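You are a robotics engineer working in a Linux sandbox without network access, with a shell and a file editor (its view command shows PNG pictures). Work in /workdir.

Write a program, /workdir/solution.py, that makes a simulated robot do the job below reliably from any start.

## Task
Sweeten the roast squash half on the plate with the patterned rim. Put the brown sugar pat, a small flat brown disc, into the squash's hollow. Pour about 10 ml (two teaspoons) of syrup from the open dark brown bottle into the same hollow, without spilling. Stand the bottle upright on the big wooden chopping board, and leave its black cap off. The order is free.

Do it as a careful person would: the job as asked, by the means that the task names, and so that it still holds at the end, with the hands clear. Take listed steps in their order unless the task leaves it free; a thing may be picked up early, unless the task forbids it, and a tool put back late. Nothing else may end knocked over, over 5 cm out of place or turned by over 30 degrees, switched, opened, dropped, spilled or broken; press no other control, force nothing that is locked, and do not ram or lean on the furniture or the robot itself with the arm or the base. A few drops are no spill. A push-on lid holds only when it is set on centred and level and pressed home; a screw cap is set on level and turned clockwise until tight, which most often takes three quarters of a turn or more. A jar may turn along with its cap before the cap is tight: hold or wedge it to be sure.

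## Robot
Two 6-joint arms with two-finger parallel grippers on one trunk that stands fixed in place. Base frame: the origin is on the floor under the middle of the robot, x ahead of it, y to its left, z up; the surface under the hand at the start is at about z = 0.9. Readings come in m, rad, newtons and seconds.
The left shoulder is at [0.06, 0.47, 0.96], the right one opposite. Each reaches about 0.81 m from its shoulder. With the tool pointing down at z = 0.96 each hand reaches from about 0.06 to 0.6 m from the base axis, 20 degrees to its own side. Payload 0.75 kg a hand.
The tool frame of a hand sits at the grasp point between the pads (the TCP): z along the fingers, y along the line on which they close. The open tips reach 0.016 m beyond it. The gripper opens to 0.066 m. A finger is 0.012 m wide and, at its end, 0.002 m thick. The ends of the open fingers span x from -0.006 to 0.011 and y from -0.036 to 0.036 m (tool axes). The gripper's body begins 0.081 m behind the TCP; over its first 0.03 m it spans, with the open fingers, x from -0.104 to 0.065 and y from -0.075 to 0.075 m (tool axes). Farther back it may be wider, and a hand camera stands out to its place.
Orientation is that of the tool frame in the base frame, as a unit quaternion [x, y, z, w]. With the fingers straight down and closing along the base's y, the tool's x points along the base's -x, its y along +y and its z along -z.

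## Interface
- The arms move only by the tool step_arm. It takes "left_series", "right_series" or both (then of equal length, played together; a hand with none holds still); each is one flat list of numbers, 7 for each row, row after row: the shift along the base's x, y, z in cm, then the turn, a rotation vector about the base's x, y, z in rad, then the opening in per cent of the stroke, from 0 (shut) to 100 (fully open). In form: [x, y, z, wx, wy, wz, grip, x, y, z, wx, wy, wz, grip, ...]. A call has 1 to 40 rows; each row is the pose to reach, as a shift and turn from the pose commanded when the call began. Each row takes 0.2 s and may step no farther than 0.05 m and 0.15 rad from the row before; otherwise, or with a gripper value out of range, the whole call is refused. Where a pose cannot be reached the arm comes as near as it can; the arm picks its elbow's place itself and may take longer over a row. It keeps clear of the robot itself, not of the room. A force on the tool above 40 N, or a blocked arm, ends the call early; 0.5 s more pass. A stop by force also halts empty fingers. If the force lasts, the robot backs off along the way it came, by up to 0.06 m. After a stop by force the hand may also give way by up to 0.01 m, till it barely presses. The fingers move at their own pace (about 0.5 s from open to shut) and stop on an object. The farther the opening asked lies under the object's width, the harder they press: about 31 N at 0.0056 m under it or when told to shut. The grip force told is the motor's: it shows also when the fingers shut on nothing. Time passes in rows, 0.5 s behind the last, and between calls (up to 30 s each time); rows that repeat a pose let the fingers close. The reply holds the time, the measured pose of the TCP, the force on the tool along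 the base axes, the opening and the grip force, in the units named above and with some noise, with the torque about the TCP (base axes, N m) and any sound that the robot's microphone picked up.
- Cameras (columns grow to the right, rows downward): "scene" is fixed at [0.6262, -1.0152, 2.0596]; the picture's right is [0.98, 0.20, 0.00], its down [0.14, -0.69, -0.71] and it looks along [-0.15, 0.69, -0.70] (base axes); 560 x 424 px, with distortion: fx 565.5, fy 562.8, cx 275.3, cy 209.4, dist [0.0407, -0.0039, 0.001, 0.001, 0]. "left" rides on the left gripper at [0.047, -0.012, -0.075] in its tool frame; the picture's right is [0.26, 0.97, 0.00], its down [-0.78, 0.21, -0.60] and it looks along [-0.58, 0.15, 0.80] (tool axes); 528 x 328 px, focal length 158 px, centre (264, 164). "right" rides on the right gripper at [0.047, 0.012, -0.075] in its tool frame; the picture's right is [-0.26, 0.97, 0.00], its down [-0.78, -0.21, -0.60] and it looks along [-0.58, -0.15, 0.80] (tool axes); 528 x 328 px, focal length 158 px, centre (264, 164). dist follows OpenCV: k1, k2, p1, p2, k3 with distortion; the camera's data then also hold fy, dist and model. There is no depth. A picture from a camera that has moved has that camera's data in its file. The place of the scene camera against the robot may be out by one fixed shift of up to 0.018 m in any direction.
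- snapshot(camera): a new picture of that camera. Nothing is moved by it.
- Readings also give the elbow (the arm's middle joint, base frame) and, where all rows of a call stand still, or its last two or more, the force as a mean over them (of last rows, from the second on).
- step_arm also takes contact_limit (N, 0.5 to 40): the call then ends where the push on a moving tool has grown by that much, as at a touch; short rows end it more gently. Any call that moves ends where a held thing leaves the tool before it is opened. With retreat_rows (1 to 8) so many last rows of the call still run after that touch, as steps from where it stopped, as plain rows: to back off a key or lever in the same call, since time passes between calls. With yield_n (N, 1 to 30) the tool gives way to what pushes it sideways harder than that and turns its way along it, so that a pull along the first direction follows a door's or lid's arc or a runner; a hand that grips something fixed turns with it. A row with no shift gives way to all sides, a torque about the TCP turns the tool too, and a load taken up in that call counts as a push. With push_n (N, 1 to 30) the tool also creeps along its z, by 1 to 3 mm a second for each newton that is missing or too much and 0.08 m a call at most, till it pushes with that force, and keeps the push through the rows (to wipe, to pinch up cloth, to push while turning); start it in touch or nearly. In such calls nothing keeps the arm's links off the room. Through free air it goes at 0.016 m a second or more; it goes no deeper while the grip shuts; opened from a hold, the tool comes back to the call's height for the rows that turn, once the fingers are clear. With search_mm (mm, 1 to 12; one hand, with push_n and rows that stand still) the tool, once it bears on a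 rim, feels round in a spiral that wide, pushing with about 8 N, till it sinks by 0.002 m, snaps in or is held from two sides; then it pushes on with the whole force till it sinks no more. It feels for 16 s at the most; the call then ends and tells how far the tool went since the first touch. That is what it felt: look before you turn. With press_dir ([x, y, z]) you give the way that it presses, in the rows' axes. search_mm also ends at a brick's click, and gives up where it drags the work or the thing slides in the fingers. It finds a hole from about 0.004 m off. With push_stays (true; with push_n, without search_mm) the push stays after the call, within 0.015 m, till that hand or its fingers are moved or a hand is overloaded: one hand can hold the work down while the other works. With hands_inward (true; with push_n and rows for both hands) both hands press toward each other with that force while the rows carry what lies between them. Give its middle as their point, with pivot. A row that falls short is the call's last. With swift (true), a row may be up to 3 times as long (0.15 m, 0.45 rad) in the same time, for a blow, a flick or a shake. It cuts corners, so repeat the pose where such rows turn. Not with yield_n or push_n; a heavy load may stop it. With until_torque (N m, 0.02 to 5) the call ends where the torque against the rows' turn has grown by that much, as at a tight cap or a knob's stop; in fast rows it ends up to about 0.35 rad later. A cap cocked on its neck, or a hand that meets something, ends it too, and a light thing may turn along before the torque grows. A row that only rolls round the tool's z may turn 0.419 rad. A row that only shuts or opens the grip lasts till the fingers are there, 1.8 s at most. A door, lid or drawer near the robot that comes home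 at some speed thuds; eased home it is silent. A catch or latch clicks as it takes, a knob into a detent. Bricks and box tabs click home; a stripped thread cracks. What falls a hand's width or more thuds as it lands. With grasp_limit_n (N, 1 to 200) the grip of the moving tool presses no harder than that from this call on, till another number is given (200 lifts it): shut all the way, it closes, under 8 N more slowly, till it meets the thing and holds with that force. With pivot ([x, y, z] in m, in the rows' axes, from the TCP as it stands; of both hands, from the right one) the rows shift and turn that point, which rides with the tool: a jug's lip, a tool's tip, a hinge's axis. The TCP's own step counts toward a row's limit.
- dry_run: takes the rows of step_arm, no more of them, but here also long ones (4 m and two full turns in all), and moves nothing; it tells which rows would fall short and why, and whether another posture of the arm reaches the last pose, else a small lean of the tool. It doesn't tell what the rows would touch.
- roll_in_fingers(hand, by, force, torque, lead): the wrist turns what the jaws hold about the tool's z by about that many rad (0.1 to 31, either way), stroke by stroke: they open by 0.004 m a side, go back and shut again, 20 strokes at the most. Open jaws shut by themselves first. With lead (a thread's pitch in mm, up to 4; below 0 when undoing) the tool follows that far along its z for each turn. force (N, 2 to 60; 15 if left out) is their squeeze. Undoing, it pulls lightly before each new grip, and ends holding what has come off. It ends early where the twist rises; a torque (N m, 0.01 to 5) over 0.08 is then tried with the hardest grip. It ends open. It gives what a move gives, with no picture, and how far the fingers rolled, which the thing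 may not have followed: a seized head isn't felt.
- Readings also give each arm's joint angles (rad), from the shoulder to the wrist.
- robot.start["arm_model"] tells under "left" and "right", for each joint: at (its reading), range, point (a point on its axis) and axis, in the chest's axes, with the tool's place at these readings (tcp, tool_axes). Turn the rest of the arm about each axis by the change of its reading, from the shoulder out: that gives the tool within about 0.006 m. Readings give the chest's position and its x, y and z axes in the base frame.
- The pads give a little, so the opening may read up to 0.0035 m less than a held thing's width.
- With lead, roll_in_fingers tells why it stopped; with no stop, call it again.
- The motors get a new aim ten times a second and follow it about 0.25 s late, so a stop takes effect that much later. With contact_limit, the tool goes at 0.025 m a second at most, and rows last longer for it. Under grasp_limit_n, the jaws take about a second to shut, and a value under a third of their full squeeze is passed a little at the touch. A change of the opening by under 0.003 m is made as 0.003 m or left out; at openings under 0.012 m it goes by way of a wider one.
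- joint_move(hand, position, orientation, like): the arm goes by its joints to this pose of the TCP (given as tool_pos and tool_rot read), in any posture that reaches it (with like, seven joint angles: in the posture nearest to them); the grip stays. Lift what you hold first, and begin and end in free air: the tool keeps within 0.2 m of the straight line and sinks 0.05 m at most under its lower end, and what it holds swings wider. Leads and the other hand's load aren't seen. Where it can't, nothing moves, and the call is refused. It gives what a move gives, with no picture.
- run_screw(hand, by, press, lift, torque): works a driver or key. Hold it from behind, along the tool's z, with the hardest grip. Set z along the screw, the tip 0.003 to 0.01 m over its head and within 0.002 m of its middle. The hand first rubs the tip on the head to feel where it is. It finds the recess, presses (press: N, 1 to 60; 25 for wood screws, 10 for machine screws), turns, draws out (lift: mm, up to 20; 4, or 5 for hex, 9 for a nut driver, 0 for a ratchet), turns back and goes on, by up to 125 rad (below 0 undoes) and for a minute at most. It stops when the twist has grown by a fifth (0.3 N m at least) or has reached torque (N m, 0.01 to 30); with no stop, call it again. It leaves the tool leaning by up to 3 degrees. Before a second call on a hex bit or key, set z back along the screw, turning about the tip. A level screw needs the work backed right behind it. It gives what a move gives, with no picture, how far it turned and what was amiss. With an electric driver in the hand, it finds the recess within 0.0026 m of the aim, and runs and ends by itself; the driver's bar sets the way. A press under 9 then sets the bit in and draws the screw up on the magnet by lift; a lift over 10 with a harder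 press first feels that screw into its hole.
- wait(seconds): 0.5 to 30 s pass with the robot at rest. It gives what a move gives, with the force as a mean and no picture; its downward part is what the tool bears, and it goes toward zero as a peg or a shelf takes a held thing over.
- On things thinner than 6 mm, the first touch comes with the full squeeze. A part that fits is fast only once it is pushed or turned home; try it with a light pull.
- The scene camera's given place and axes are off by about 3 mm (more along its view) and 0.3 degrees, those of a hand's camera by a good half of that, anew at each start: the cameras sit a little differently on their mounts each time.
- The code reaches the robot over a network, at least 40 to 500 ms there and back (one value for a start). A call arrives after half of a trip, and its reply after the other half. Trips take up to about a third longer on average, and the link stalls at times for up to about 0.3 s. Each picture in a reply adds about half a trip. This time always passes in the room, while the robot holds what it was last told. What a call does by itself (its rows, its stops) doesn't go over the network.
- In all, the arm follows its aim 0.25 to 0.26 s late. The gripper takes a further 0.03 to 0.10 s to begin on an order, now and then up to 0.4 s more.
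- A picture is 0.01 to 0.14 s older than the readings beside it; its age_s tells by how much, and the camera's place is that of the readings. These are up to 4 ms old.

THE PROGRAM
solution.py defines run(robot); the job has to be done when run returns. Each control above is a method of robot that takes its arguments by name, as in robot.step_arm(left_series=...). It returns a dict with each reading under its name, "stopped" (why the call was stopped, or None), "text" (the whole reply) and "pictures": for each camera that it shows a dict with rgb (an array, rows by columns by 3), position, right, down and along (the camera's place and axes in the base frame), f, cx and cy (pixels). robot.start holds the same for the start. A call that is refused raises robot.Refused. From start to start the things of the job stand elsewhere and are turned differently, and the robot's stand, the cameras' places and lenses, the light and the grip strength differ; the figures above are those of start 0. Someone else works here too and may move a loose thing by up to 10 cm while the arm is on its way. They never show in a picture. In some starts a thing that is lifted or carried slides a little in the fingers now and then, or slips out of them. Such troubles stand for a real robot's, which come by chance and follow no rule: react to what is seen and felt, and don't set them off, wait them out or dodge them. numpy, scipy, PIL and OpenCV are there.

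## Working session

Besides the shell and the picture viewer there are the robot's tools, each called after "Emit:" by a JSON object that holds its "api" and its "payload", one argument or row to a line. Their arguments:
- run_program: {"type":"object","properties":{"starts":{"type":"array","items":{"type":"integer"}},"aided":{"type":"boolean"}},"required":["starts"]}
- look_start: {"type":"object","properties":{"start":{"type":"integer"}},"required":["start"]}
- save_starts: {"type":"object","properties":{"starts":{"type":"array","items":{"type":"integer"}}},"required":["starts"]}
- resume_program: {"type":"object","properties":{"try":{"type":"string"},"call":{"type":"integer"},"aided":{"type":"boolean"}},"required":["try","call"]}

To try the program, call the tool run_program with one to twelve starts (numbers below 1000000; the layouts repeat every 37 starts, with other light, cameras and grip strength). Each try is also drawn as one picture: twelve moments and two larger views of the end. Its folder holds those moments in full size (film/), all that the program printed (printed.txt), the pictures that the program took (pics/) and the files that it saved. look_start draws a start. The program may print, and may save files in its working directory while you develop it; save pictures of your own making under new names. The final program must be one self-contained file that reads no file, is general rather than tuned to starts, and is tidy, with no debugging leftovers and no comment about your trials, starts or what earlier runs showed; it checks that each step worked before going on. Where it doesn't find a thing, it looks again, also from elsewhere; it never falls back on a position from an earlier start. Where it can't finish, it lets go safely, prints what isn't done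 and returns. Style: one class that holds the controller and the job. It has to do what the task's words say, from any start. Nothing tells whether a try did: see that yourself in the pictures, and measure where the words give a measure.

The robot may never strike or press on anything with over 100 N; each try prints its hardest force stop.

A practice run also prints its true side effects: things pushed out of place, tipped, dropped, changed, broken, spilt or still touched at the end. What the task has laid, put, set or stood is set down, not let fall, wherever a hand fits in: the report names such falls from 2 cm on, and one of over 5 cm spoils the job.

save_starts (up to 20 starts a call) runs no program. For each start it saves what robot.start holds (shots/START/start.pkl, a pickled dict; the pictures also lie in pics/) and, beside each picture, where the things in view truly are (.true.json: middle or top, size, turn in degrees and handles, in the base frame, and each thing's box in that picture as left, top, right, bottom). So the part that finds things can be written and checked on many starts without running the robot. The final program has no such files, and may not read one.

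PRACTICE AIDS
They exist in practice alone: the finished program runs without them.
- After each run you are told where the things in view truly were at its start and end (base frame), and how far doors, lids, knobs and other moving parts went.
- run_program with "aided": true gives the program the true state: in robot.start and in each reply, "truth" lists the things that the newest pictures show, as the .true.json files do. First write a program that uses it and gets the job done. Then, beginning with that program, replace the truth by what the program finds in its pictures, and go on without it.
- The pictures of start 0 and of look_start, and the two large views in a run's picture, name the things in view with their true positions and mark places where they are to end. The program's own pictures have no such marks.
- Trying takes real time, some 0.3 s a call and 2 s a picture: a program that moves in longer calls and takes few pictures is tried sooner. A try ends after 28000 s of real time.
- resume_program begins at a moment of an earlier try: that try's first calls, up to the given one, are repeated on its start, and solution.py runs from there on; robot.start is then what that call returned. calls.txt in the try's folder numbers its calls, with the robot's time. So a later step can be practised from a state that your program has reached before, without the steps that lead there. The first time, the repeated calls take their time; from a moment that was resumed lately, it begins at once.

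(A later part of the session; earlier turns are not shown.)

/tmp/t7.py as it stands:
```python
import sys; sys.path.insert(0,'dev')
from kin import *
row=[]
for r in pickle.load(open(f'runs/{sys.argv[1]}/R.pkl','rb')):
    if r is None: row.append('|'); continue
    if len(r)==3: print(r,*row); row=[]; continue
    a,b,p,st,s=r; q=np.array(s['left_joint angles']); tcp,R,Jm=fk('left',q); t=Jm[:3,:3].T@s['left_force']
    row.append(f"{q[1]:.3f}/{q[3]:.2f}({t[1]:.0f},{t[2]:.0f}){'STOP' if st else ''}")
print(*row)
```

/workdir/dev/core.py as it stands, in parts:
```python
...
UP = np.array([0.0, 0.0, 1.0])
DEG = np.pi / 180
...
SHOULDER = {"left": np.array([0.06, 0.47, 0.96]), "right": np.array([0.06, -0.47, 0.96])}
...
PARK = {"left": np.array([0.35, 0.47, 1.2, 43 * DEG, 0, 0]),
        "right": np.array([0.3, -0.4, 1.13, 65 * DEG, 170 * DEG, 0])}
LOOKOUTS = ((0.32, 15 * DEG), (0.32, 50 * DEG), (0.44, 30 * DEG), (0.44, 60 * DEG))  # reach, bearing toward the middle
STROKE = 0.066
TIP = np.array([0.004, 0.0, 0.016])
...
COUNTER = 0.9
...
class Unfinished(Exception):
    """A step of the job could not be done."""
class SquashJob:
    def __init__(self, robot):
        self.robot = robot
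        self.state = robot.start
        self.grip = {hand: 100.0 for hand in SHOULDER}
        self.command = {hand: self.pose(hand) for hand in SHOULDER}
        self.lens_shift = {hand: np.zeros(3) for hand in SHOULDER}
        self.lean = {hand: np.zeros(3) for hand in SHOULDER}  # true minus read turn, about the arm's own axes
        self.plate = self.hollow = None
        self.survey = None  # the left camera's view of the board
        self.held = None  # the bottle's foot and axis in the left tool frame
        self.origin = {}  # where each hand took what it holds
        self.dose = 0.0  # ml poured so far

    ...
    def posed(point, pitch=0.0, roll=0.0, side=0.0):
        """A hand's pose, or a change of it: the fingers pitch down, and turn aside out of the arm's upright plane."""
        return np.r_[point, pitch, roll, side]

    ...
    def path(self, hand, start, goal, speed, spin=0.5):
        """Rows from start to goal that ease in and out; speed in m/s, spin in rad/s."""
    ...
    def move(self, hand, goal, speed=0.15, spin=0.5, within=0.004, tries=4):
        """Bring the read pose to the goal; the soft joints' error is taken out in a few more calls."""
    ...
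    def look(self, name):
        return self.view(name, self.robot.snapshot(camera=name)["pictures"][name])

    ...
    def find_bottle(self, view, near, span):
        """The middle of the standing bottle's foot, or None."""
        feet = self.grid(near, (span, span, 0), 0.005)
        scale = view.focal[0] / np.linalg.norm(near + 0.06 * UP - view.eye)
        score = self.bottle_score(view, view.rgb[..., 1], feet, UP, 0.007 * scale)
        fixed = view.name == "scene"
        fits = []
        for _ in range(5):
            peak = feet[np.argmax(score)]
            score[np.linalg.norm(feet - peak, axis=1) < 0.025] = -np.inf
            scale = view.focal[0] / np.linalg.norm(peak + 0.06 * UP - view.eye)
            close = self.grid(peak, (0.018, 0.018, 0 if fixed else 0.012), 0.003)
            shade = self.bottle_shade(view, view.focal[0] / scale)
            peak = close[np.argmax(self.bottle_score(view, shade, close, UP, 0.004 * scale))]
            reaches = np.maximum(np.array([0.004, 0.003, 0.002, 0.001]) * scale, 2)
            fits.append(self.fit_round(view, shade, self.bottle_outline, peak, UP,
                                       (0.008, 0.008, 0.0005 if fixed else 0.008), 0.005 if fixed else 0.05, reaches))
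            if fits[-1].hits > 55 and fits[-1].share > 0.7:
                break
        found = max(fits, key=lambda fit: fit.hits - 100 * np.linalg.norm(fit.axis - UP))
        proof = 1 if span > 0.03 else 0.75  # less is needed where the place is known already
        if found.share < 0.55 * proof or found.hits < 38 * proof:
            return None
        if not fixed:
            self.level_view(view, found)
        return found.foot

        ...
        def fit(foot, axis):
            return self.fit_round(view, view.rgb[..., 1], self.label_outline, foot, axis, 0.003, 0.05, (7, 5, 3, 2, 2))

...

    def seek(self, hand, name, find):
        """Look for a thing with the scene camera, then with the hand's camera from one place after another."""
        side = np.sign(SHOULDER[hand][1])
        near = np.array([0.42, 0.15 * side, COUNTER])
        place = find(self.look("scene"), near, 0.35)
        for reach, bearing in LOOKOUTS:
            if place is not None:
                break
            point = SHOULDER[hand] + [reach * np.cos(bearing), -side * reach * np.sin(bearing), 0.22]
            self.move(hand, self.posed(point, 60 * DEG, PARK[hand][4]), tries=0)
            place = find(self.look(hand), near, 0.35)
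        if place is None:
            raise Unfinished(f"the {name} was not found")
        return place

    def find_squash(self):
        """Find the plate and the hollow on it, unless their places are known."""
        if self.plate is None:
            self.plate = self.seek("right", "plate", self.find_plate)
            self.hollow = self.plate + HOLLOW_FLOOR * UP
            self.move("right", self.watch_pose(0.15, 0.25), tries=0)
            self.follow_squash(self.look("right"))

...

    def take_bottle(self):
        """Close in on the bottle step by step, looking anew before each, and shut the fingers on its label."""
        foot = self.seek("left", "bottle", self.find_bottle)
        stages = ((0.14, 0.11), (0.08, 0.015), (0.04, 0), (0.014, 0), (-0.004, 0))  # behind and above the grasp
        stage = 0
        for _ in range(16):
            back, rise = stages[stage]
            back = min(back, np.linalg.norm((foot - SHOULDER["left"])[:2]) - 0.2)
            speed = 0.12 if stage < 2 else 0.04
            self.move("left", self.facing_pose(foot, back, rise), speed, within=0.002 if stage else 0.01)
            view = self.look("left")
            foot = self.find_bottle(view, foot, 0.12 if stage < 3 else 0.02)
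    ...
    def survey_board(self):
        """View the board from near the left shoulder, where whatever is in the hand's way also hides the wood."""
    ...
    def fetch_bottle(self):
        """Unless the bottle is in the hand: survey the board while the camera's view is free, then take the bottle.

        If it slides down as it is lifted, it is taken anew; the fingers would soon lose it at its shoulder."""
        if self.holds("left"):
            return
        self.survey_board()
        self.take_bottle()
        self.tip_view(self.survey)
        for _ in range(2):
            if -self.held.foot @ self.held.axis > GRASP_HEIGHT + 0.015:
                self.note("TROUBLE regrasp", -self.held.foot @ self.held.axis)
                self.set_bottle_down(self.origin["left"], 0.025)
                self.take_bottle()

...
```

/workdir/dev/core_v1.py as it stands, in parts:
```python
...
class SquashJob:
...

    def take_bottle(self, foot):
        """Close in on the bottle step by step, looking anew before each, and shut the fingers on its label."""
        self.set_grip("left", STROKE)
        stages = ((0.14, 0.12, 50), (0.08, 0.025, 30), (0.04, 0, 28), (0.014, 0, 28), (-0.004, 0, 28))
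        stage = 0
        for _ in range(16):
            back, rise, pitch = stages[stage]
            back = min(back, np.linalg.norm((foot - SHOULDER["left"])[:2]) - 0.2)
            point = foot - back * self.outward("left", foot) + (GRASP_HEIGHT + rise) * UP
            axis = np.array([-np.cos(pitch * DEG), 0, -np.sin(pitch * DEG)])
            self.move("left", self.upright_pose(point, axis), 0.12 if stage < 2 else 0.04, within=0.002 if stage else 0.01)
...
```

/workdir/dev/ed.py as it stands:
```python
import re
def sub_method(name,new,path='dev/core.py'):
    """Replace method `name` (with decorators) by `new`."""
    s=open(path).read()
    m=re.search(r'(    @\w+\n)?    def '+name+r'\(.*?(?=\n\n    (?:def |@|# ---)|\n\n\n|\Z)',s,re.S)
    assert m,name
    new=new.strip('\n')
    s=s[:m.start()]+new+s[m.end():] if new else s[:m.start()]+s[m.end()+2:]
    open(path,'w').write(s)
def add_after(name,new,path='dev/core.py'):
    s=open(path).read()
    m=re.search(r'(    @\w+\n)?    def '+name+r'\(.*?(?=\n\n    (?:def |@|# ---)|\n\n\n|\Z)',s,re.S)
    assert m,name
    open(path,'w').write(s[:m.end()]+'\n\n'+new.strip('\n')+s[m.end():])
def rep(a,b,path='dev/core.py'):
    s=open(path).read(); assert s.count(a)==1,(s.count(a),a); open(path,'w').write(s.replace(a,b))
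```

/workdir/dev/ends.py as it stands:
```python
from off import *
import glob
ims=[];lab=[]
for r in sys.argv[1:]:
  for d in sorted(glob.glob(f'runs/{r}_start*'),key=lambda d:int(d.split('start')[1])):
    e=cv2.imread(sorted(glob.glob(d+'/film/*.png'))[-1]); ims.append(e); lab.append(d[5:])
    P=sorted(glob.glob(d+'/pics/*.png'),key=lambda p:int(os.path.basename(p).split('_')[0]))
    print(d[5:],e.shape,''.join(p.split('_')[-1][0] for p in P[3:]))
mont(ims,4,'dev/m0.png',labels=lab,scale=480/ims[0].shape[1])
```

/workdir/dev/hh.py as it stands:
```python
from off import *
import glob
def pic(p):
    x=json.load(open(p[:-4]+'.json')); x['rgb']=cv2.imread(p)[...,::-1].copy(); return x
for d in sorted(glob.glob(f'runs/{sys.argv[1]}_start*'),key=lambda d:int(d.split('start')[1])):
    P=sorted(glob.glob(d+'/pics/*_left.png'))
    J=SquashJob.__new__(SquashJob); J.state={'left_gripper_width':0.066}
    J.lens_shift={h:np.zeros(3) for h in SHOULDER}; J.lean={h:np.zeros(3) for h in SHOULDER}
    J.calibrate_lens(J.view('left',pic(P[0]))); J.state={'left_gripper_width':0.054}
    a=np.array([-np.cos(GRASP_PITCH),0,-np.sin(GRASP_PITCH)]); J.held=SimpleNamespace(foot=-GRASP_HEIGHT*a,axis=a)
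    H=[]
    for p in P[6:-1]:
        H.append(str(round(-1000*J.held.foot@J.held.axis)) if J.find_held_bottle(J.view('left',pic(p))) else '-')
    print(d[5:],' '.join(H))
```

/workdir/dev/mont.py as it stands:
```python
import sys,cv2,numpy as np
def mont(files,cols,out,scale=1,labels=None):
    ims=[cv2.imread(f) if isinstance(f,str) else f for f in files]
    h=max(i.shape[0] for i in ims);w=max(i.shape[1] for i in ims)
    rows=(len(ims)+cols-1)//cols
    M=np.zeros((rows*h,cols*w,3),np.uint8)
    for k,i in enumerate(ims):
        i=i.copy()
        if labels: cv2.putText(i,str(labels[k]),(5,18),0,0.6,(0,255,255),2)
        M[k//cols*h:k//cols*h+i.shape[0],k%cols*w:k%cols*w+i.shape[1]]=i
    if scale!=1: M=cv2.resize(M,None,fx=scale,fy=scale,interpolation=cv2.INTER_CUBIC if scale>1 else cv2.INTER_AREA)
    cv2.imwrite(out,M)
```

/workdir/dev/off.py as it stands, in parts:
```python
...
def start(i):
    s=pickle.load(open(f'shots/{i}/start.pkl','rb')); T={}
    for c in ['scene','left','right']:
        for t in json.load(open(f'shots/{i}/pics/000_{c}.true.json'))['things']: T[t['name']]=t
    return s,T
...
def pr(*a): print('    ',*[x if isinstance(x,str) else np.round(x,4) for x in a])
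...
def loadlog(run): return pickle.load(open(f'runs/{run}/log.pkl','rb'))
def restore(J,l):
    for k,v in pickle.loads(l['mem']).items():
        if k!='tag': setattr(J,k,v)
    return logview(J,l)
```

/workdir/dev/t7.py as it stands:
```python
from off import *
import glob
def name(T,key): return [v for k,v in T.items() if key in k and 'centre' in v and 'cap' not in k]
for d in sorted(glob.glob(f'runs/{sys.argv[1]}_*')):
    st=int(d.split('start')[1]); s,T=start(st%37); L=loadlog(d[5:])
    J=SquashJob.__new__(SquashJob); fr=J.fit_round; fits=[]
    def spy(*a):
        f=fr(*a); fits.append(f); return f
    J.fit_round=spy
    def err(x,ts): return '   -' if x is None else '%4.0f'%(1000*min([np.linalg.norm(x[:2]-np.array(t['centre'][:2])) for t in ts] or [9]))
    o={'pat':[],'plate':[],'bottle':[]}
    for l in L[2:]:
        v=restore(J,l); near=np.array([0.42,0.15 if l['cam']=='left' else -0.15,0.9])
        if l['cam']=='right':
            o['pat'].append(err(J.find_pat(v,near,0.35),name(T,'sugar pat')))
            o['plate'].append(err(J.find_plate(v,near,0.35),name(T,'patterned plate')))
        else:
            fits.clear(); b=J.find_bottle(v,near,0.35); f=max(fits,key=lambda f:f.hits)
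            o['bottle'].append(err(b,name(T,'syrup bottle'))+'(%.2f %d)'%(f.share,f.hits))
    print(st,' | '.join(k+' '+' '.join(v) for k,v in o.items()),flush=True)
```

```bash
cd /workdir; python3 - <<'E'
import sys; sys.path.insert(0,'dev')
from off import *
ims=[];lab=[]
for st in (2221,2225,2230):
    L=loadlog(f'066_start{st}')
    for l in L[7:]:
        ims.append(np.ascontiguousarray(l['pic']['rgb'][...,::-1])); lab.append(f"{st} {l['tag']}")
mont(ims,4,'dev/m0.png',labels=lab,scale=0.9)
B=[]
for i in range(37):
    s,T=start(i)
    b=[v for k,v in T.items() if 'syrup bottle' in k and 'cap' not in k and 'centre' in v]
    if b: B.append(b[0]['centre'][:2])
B=np.array(B); print(len(B),B.min(0),B.max(0)); d=B-[0.06,0.47]; print(np.sort(np.linalg.norm(d,axis=1)).round(2)); print(np.sort(np.degrees(np.arctan2(-d[:,1],d[:,0]))).round())
E
```

```text
37 [0.327 0.065] [0.484 0.308]
[0.36 0.37 0.38 0.38 0.38 0.38 0.39 0.39 0.39 0.39 0.4  0.4  0.4  0.41 0.42 0.42 0.42 0.43 0.44 0.44 0.44 0.46 0.48 0.48 0.48 0.48 0.49 0.49 0.49 0.49 0.51 0.51 0.51 0.52 0.52 0.52 0.53]
[26. 29. 31. 32. 33. 34. 34. 35. 35. 35. 36. 36. 36. 36. 36. 36. 38. 38. 38. 39. 39. 41. 42. 42. 43. 43. 43. 43. 44. 46. 47. 47. 48. 48. 49. 49. 50.]
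```

View /workdir/dev/m0.png

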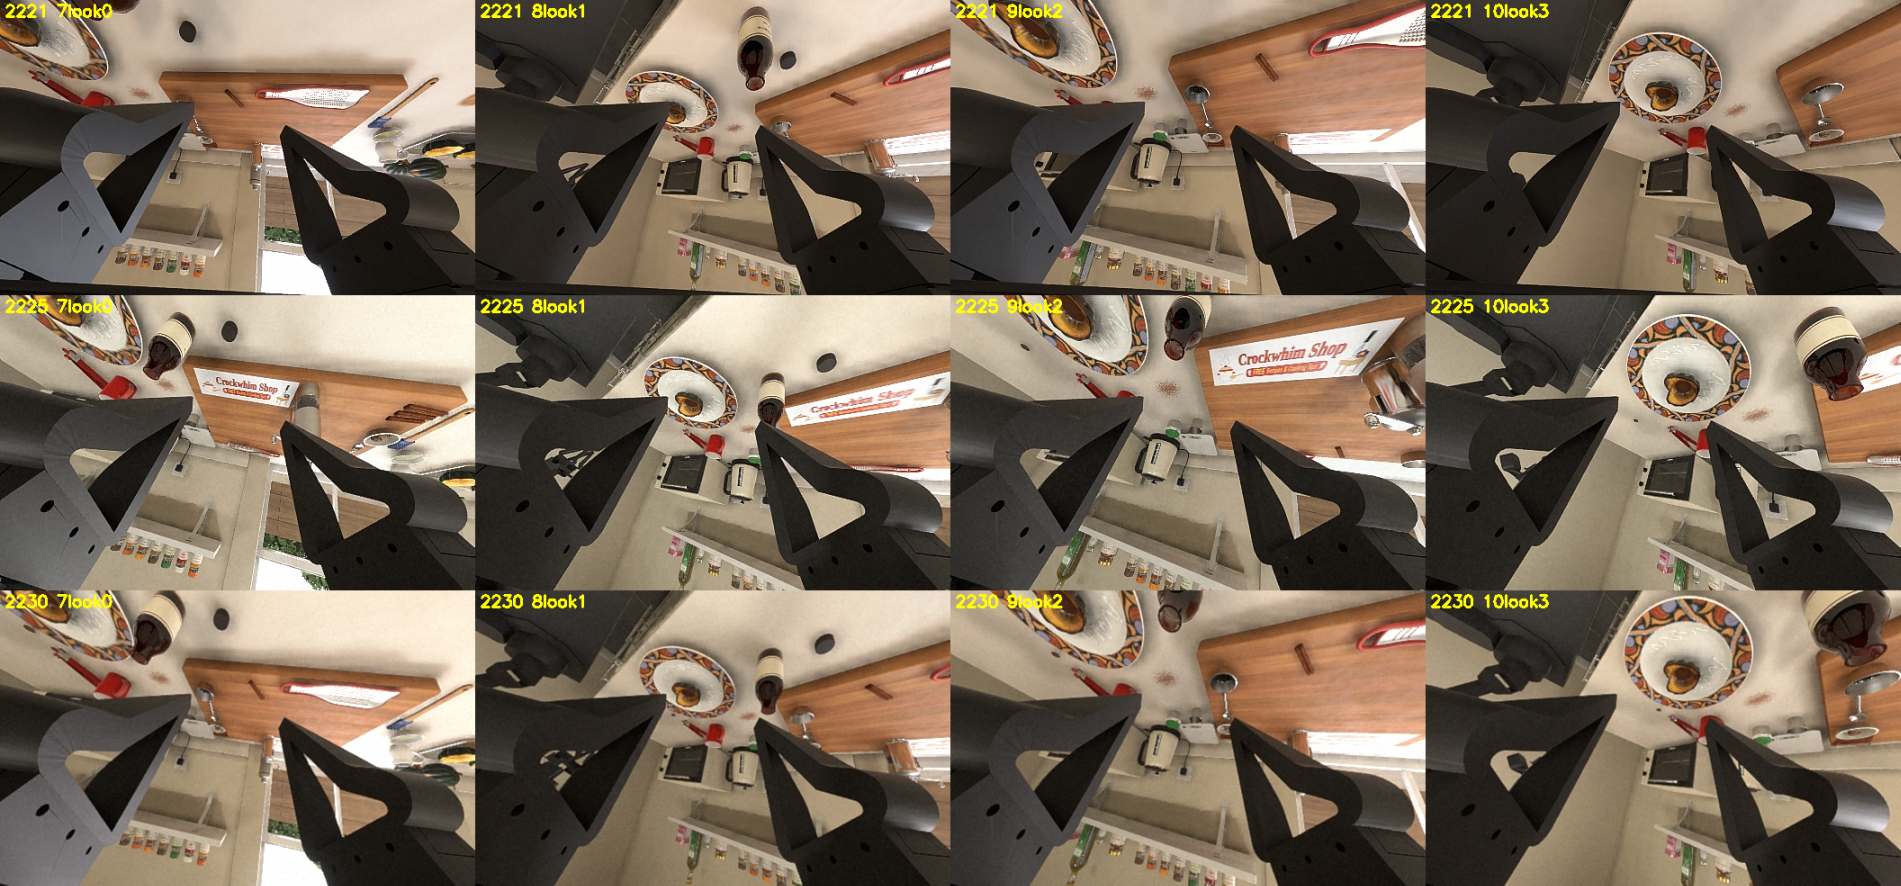

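```bash
cd /workdir; python3 - <<'E'
import sys; sys.path.insert(0,'dev')
from off import *
L=loadlog('066_start2225'); l=L[8]
J=SquashJob.__new__(SquashJob); fr=J.fit_round
def spy(*a):
    f=fr(*a); pr('fit',a[3],f.foot,f.axis,f.share,f.hits); return f
J.fit_round=spy
v=restore(J,l); print(J.find_bottle(v,np.array([0.42,0.15,0.9]),0.35))
v=restore(J,l); print(J.find_bottle(v,np.array([0.455,0.193,0.9]),0.05))
E
```

```text
     fit [0.502 0.2   0.888] [0.497  0.2051 0.8932] [ 0.0099 -0.0691  0.9976] 0.8214 46
     fit [0.365 0.055 0.912] [0.3621 0.0585 0.9146] [ 0.0373 -0.0193  0.9991] 0.2805 23
     fit [ 0.6   -0.034  0.888] [ 0.601  -0.0326  0.8865] [-0.0118 -0.0211  0.9997] 0.5854 48
     fit [ 0.577 -0.103  0.906] [ 0.5709 -0.1063  0.9051] [-0.0259 -0.006   0.9996] 0.3415 28
     fit [ 0.599 -0.032  0.888] [ 0.5994 -0.0318  0.8874] [-0.0099 -0.0205  0.9997] 0.561 46
[ 0.59753502 -0.03874834  0.88808209]
     fit [0.501 0.2   0.888] [0.4966 0.2052 0.8936] [ 0.0101 -0.0694  0.9975] 0.8214 46
     fit [0.485 0.21  0.912] [0.4838 0.2085 0.9093] [-0.0259 -0.0724  0.997 ] 0.8148 44
     fit [0.5   0.196 0.888] [0.4965 0.2047 0.8936] [ 0.0108 -0.0647  0.9978] 0.8214 46
     fit [0.419 0.216 0.909] [0.4163 0.2191 0.9119] [-0.0105 -0.0066  0.9999] 0.1974 15
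     fit [0.435 0.125 0.912] [0.4341 0.1225 0.9127] [0.0174 0.0181 0.9997] 0.2561 21
[0.49958201 0.18641734 0.89799168]
```

```bash
cd /workdir; python3 - <<'E'
import sys; sys.path.insert(0,'dev')
from ed import *
rep('''LOOKOUTS = ((0.32, 15 * DEG), (0.32, 50 * DEG), (0.44, 30 * DEG), (0.44, 60 * DEG))  # reach, bearing toward the middle
''','''LOOKOUTS = ((0.3, 35), (0.32, 15), (0.32, 50), (0.44, 30), (0.44, 60))  # reach, and degrees toward the middle
''')
rep('''        self.origin = {}  # where each hand took what it holds
''','''        self.sighted = {}  # where each thing was last made out from each viewpoint
        self.origin = {}  # where each hand took what it holds
''')
rep('''        found = max(fits, key=lambda fit: fit.hits - 100 * np.linalg.norm(fit.axis - UP))
        proof = 1 if span > 0.03 else 0.75  # less is needed where the place is known already
        if found.share < 0.55 * proof or found.hits < 38 * proof:
            return None
        if not fixed:
''','''        share, hits = (0.41, 28) if span < 0.03 else (0.55, 37) if span < 0.2 else (0.68, 37)  # wider: more proof
        fits = [fit for fit in fits if fit.share > share and fit.hits > hits]
        if not fits:
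            return None
        found = max(fits, key=lambda fit: fit.hits - 100 * np.linalg.norm(fit.axis - UP))
        if not fixed:
''')
sub_method('seek','''
    def seek(self, hand, name, find):
        """Look for a thing with the scene camera, then with the hand's camera from one place after another.

        A sighting that was followed up before may be false, so it counts only if no other viewpoint shows the thing."""
        side, doubted = np.sign(SHOULDER[hand][1]), []
        for lookout in (None, *LOOKOUTS):
            if lookout:
                reach, bearing = lookout[0], -side * lookout[1] * DEG
                point = SHOULDER[hand] + [reach * np.cos(bearing), reach * np.sin(bearing), 0.22]
                self.move(hand, self.posed(point, 60 * DEG, PARK[hand][4]), tries=0)
            place = find(self.look(hand if lookout else "scene"), np.array([0.42, 0.15 * side, COUNTER]), 0.35)
            if place is None:
                continue
            before, self.sighted[name, lookout] = self.sighted.get((name, lookout)), place.copy()
            if before is None or np.linalg.norm(place - before) > 0.03:
                return place
            doubted.append(place)
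        if not doubted:
            raise Unfinished(f"the {name} was not found")
        return doubted[0]
''')
rep('''    def take_bottle(self):
        """Close in on the bottle step by step, looking anew before each, and shut the fingers on its label."""
        foot = self.seek("left", "bottle", self.find_bottle)
''','''    def take_bottle(self, foot):
        """Close in on the bottle step by step, looking anew before each, and shut the fingers on its label."""
''')
rep('''        self.survey_board()
        self.take_bottle()
''','''        self.survey_board()
        self.take_bottle(self.seek("left", "bottle", self.find_bottle))
''')
rep('''0.025)
                self.take_bottle()
''','''0.025)
                self.take_bottle(self.origin["left"])
''')
E
python3 dev/final.py; timeout 500 python3 dev/t7.py 066
```

```text
1125 lines; longest 120
2220 pat   12   15   12   15 | plate    2    3    2    6 | bottle    -(0.32 26)    5(0.85 70)   15(0.93 76)    -(0.64 36)    7(0.87 71)
2221 pat   18   22   14   21 | plate    9    9    7    3 | bottle    -(0.34 28)    -(0.47 23)    3(0.78 64)    -(0.39 27)    -(0.30 25)
2222 pat    6   12   12   18 | plate   15   11    9    6 | bottle    -(0.27 22)    6(0.87 66)   15(0.90 66)    3(0.71 51)   16(0.69 46)
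2223 pat   12   11   12   11 | plate    6    4    6    7 | bottle    -(0.23 19)   21(0.74 40)   11(0.87 71)    -(0.37 27)   12(0.85 56)
2224 pat   26    -   22    - | plate    7    9    6    5 | bottle    -(0.23 19)   28(0.88 72)   12(0.90 74)    -(0.64 44)    6(0.80 66)
2225 pat    5    -   12    - | plate   19   10   11    5 | bottle    -(0.33 27)    7(0.82 67)   45(0.59 48)    -(0.26 21)   15(0.84 69)
2226 pat   11    -   10    - | plate    9   10    6    7 | bottle    -(0.23 18)   20(0.88 66)   27(0.91 49)   15(0.70 57)   14(0.76 62)
2227 pat    6    -   12    - | plate   13    9    7    8 | bottle    -(0.23 19)   13(0.83 68)   11(0.92 71)    -(0.63 34)    4(0.83 68)
2228 pat    -   26   30   32 | plate   10    2    6    5 | bottle    -(0.34 28)    -(0.53 32)   13(0.84 69)    -(0.24 20)    -(0.29 24)
2229 pat   12    -   10    - | plate    3    4    2    5 | bottle    -(0.29 24)    -(0.45 28)   14(0.77 63)    -(0.30 25)    -(0.30 25)
2230 pat   35   37   28    - | plate    -    4    4    9 | bottle    -(0.33 27)    7(0.85 69)   16(0.89 68)    -(0.28 23)    -(0.43 32)
2231 pat   11    9    9    9 | plate    7    4    5    4 | bottle    -(0.28 23)    -(0.42 29)   10(0.79 65)    -(0.28 23)   11(0.74 61)
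```

Emit:
{"api": "run_program", "payload": {
  "starts": [1035,1031,1002,35]
}}

```text
start 1035: the program ran to its end; ended at 265 s after 160 calls; force stops 0; side effects: none; picture: runs/067_start1035/film.png
truly, at the start (base frame, m): brown sugar pat middle [0.281, -0.313, 0.905], turned -177.0 degrees; squash top [0.41, -0.05, 0.919], turned -90.0 degrees; maple syrup bottle middle [0.38, 0.222, 0.975], turned -174.0 degrees; roast squash half middle [0.406, -0.057, 0.927], turned -90.0 degrees; butcher block board middle [0.743, 0.497, 0.919], turned -88.0 degrees; syrup bottle cap middle [0.45, 0.3, 0.909], turned -90.0 degrees; patterned plate middle [0.41, -0.05, 0.913], turned -90.0 degrees; steel vanilla cup middle [0.593, 0.24, 0.953], turned -88.0 degrees; cinnamon stick middle [0.575, 0.395, 0.942], turned -146.0 degrees; top baking cabinet drawer middle [0.477, -0.42, 0.779], slid to 0.0 (shut 0.0, open 0.475)
truly, at the end (base frame, m): squash top [0.41, -0.05, 0.919], turned -90.0 degrees; maple syrup bottle middle [0.682, 0.498, 1.013], turned -124.0 degrees; roast squash half middle [0.406, -0.057, 0.927], turned -90.0 degrees; butcher block board middle [0.743, 0.497, 0.919], turned -88.0 degrees; spice grater middle [0.542, 0.582, 0.947], turned -91.0 degrees; cinnamon stick middle [0.575, 0.395, 0.942], turned -146.0 degrees; syrup bottle cap middle [0.45, 0.3, 0.909], turned -90.0 degrees; top baking cabinet drawer middle [0.477, -0.42, 0.779], slid to 0.0 (shut 0.0, open 0.475); steel vanilla cup middle [0.593, 0.24, 0.953], turned -88.0 degrees; patterned plate middle [0.41, -0.05, 0.913], turned -90.0 degrees
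truly, parts that move: top baking cabinet drawer slides from 0 (shut) to 475 (open) mm: 0 at the start, 0 to 0 on the way, 0 at the end; second baking cabinet drawer slides from 0 (shut) to 475 (open) mm: 0 at the start, 0 to 0 on the way, 0 at the end; dial turns from 0 (shut) to 355 (open) degrees: 0 at the start, 0 to 0 on the way, 0 at the end; mill crank turns from 0 (shut) to 360 (open) degrees: 0 at the start, 0 to 0 on the way, 0 at the end; pepper mill plunger slides from 0 (shut) to 16 (open) mm: -0 at the start, -0 to -0 on the way, -0 at the end

start 1031: the program ran to its end; ended at 223 s after 154 calls; force stops 0; side effects: none; picture: runs/067_start1031/film.png
truly, at the start (base frame, m): brown sugar pat middle [0.359, -0.393, 0.905], turned -49.0 degrees; squash top [0.41, -0.05, 0.919], turned -90.0 degrees; maple syrup bottle middle [0.482, 0.162, 0.975], turned 114.0 degrees; roast squash half middle [0.406, -0.057, 0.927], turned -90.0 degrees; butcher block board middle [0.774, 0.483, 0.919], turned -90.0 degrees; patterned plate middle [0.41, -0.05, 0.913], turned -90.0 degrees; syrup bottle cap middle [0.45, 0.3, 0.909], turned -90.0 degrees; steel vanilla cup middle [0.615, 0.232, 0.953], turned -90.0 degrees; mug middle [0.66, -0.11, 0.947], turned 110.0 degrees
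truly, at the end (base frame, m): squash top [0.408, -0.051, 0.919], turned -90.0 degrees; maple syrup bottle middle [0.716, 0.5, 1.013], turned 153.0 degrees; roast squash half middle [0.404, -0.059, 0.927], turned -90.0 degrees; butcher block board middle [0.774, 0.483, 0.919], turned -90.0 degrees; syrup bottle cap middle [0.45, 0.3, 0.909], turned -90.0 degrees; spice grater middle [0.576, 0.575, 0.947], turned -93.0 degrees; cinnamon stick middle [0.603, 0.387, 0.942], turned -148.0 degrees; steel vanilla cup middle [0.615, 0.232, 0.953], turned -90.0 degrees; patterned plate middle [0.41, -0.05, 0.913], turned -90.0 degrees
truly, parts that move: top baking cabinet drawer slides from 0 (shut) to 475 (open) mm: 0 at the start, 0 to 0 on the way, 0 at the end; second baking cabinet drawer slides from 0 (shut) to 475 (open) mm: 0 at the start, 0 to 0 on the way, 0 at the end; third baking cabinet drawer slides from 0 (shut) to 475 (open) mm: 0 at the start, 0 to 0 on the way, 0 at the end; dial turns from 0 (shut) to 355 (open) degrees: 0 at the start, 0 to 0 on the way, 0 at the end; kitchen scale tare button slides from 0 (shut) to 2 (open) mm: -0 at the start, -0 to -0 on the way, -0 at the end; mill crank turns from 0 (shut) to 360 (open) degrees: 0 at the start, 0 to 0 on the way, 0 at the end; pepper mill plunger slides from 0 (shut) to 16 (open) mm: -0 at the start, -0 to -0 on the way, -0 at the end

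start 1002: the program ran to its end; ended at 272 s after 152 calls; force stops 0; side effects: none; picture: runs/067_start1002/film.png
truly, at the start (base frame, m): brown sugar pat middle [0.259, -0.376, 0.905], turned -138.0 degrees; squash top [0.41, -0.15, 0.919], turned -90.0 degrees; maple syrup bottle middle [0.378, 0.108, 0.975], turned 90.0 degrees; roast squash half middle [0.406, -0.157, 0.927], turned -90.0 degrees; butcher block board middle [0.782, 0.398, 0.919], turned 85.0 degrees; patterned plate middle [0.41, -0.15, 0.913], turned -90.0 degrees; syrup bottle cap middle [0.45, 0.2, 0.909], turned -90.0 degrees; sign card middle [0.595, 0.271, 0.938], turned 84.0 degrees
truly, at the end (base frame, m): squash top [0.41, -0.15, 0.919], turned -90.0 degrees; maple syrup bottle middle [0.693, 0.211, 1.013], turned 120.0 degrees; roast squash half middle [0.406, -0.157, 0.927], turned -90.0 degrees; butcher block board middle [0.782, 0.398, 0.919], turned 85.0 degrees; pepper mill plunger middle [0.587, 0.428, 1.13], slid to -0.0 (shut 0.0, open 0.016); pepper mill barrel middle [0.587, 0.428, 1.064], turned 85.0 degrees; mill crank middle [0.628, 0.394, 1.061], turned to 0.0 degrees (shut 0.0, open 360.0); steel pepper mill middle [0.587, 0.428, 0.982], turned 85.0 degrees; patterned plate middle [0.41, -0.15, 0.913], turned -90.0 degrees; mill hatch middle [0.65, 0.399, 1.016], turned to 0.0 degrees (shut 0.0, open 40.0); chrome crank mill middle [0.647, 0.423, 0.995], turned 7.0 degrees; syrup bottle cap middle [0.45, 0.2, 0.909], turned -90.0 degrees; sign card middle [0.595, 0.271, 0.938], turned 84.0 degrees; cinnamon stick middle [0.613, 0.674, 0.942], turned 79.0 degrees; cinnamon stick middle [0.631, 0.67, 0.942], turned 84.0 degrees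; cinnamon stick middle [0.65, 0.665, 0.942], turned 89.0 degrees
truly, parts that move: pepper mill plunger slides from 0 (shut) to 16 (open) mm: -0 at the start, -0 to -0 on the way, -0 at the end; mill crank turns from 0 (shut) to 360 (open) degrees: 0 at the start, 0 to 0 on the way, 0 at the end; mill hatch turns from 0 (shut) to 40 (open) degrees: 0 at the start, 0 to 0 on the way, 0 at the end; top baking cabinet drawer slides from 0 (shut) to 475 (open) mm: 0 at the start, 0 to 0 on the way, 0 at the end; second baking cabinet drawer slides from 0 (shut) to 475 (open) mm: 0 at the start, 0 to 0 on the way, 0 at the end; dial turns from 0 (shut) to 355 (open) degrees: 0 at the start, 0 to 0 on the way, 0 at the end; kitchen scale tare button slides from 0 (shut) to 2 (open) mm: -0 at the start, -0 to -0 on the way, -0 at the end

start 35: the program ran to its end; ended at 267 s after 177 calls; force stops 0; side effects: none; picture: runs/067_start35/film.png
truly, at the start (base frame, m): brown sugar pat middle [0.4, -0.368, 0.905], turned -47.0 degrees; squash top [0.41, -0.1, 0.919], turned -90.0 degrees; maple syrup bottle middle [0.352, 0.141, 0.975], turned -71.0 degrees; roast squash half middle [0.406, -0.107, 0.927], turned -90.0 degrees; butcher block board middle [0.811, 0.411, 0.919], turned 0.0 degrees; patterned plate middle [0.41, -0.1, 0.913], turned -90.0 degrees; syrup bottle cap middle [0.45, 0.25, 0.909], turned -90.0 degrees
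truly, at the end (base frame, m): squash top [0.409, -0.099, 0.919], turned -91.0 degrees; maple syrup bottle middle [0.608, 0.399, 1.013], turned -30.0 degrees; roast squash half middle [0.405, -0.107, 0.927], turned -91.0 degrees; butcher block board middle [0.811, 0.411, 0.919], turned 0.0 degrees; syrup bottle cap middle [0.45, 0.25, 0.909], turned -90.0 degrees; patterned plate middle [0.41, -0.1, 0.913], turned -90.0 degrees; top baking cabinet drawer middle [0.477, -0.47, 0.779], slid to 0.0 (shut 0.0, open 0.475); sign card middle [0.669, 0.587, 0.938], turned -1.0 degrees
truly, parts that move: top baking cabinet drawer slides from 0 (shut) to 475 (open) mm: 0 at the start, 0 to 0 on the way, 0 at the end; second baking cabinet drawer slides from 0 (shut) to 475 (open) mm: 0 at the start, 0 to 0 on the way, 0 at the end; toaster oven door turns from 0 (shut) to 88 (open) degrees: -0 at the start, -0 to -0 on the way, -0 at the end; third baking cabinet drawer slides from 0 (shut) to 475 (open) mm: 0 at the start, 0 to 0 on the way, 0 at the end; dial turns from 0 (shut) to 355 (open) degrees: 0 at the start, 0 to 0 on the way, 0 at the end; kitchen scale tare button slides from 0 (shut) to 2 (open) mm: -0 at the start, -0 to -0 on the way, -0 at the end; mill crank turns from 0 (shut) to 360 (open) degrees: 0 at the start, 0 to 0 on the way, 0 at the end; mill hatch turns from 0 (shut) to 40 (open) degrees: 0 at the start, 0 to 0 on the way, 0 at the end
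```

```bash
cd /workdir; cp dev/core.py dev/core_v11.py; python3 dev/ends.py 067; python3 dev/ev.py 067; python3 dev/hh.py 067
```

```text
067_start35 (400, 640, 3) ssrrrrrrrrrrlslllllllrllrlrlrlrlrlrlrlrlrlrlrlrlrlrlrlrlrlrlrlrslll
067_start1002 (400, 640, 3) ssrrrrrrrrrrlslllllllrllrlrlrlrlrlrlrlrlrlrlrlrlrlrlrlrlrlrslll
067_start1031 (400, 640, 3) ssrrrrrrrrlslllllllrllrlrlrlrlrlrlrlrlrlrlrlrlrlrlrlrlrslll
067_start1035 (400, 640, 3) ssrrrrrrrrrlslllllllrllrlrlrlrlrlrlrlrlrlrlrlrlrlrlrlrlrlrlrslll
067_start35 '' True dry 3.8 ml: 0.5 2.5 4.3 6.4 8.6 10.0 10.1
067_start1002 '' True dry 3.7 ml: 1.1 2.5 4.7 6.7 8.8 8.9
067_start1031 '' True dry 3.9 ml: 1.1 3.0 5.1 7.3 9.7 9.7
067_start1035 '' True dry 3.5 ml: 0.5 2.3 3.7 5.6 8.4 9.4 9.3
067_start35 63 61 61 61 62 62 61 62 61 62 61 61 61 61 61 61 61 61 61 61 61 61 61 61 62 62
067_start1002 63 62 61 61 61 62 62 62 63 63 63 63 63 64 67 67 67 67 67 67 67 67 70 70
067_start1031 63 60 61 61 61 61 61 61 61 61 61 61 61 61 63 63 63 63 63 63 63 75 81
067_start1035 64 61 61 61 61 61 61 61 61 61 61 61 61 61 63 63 63 63 63 63 63 63 63 69 69
```

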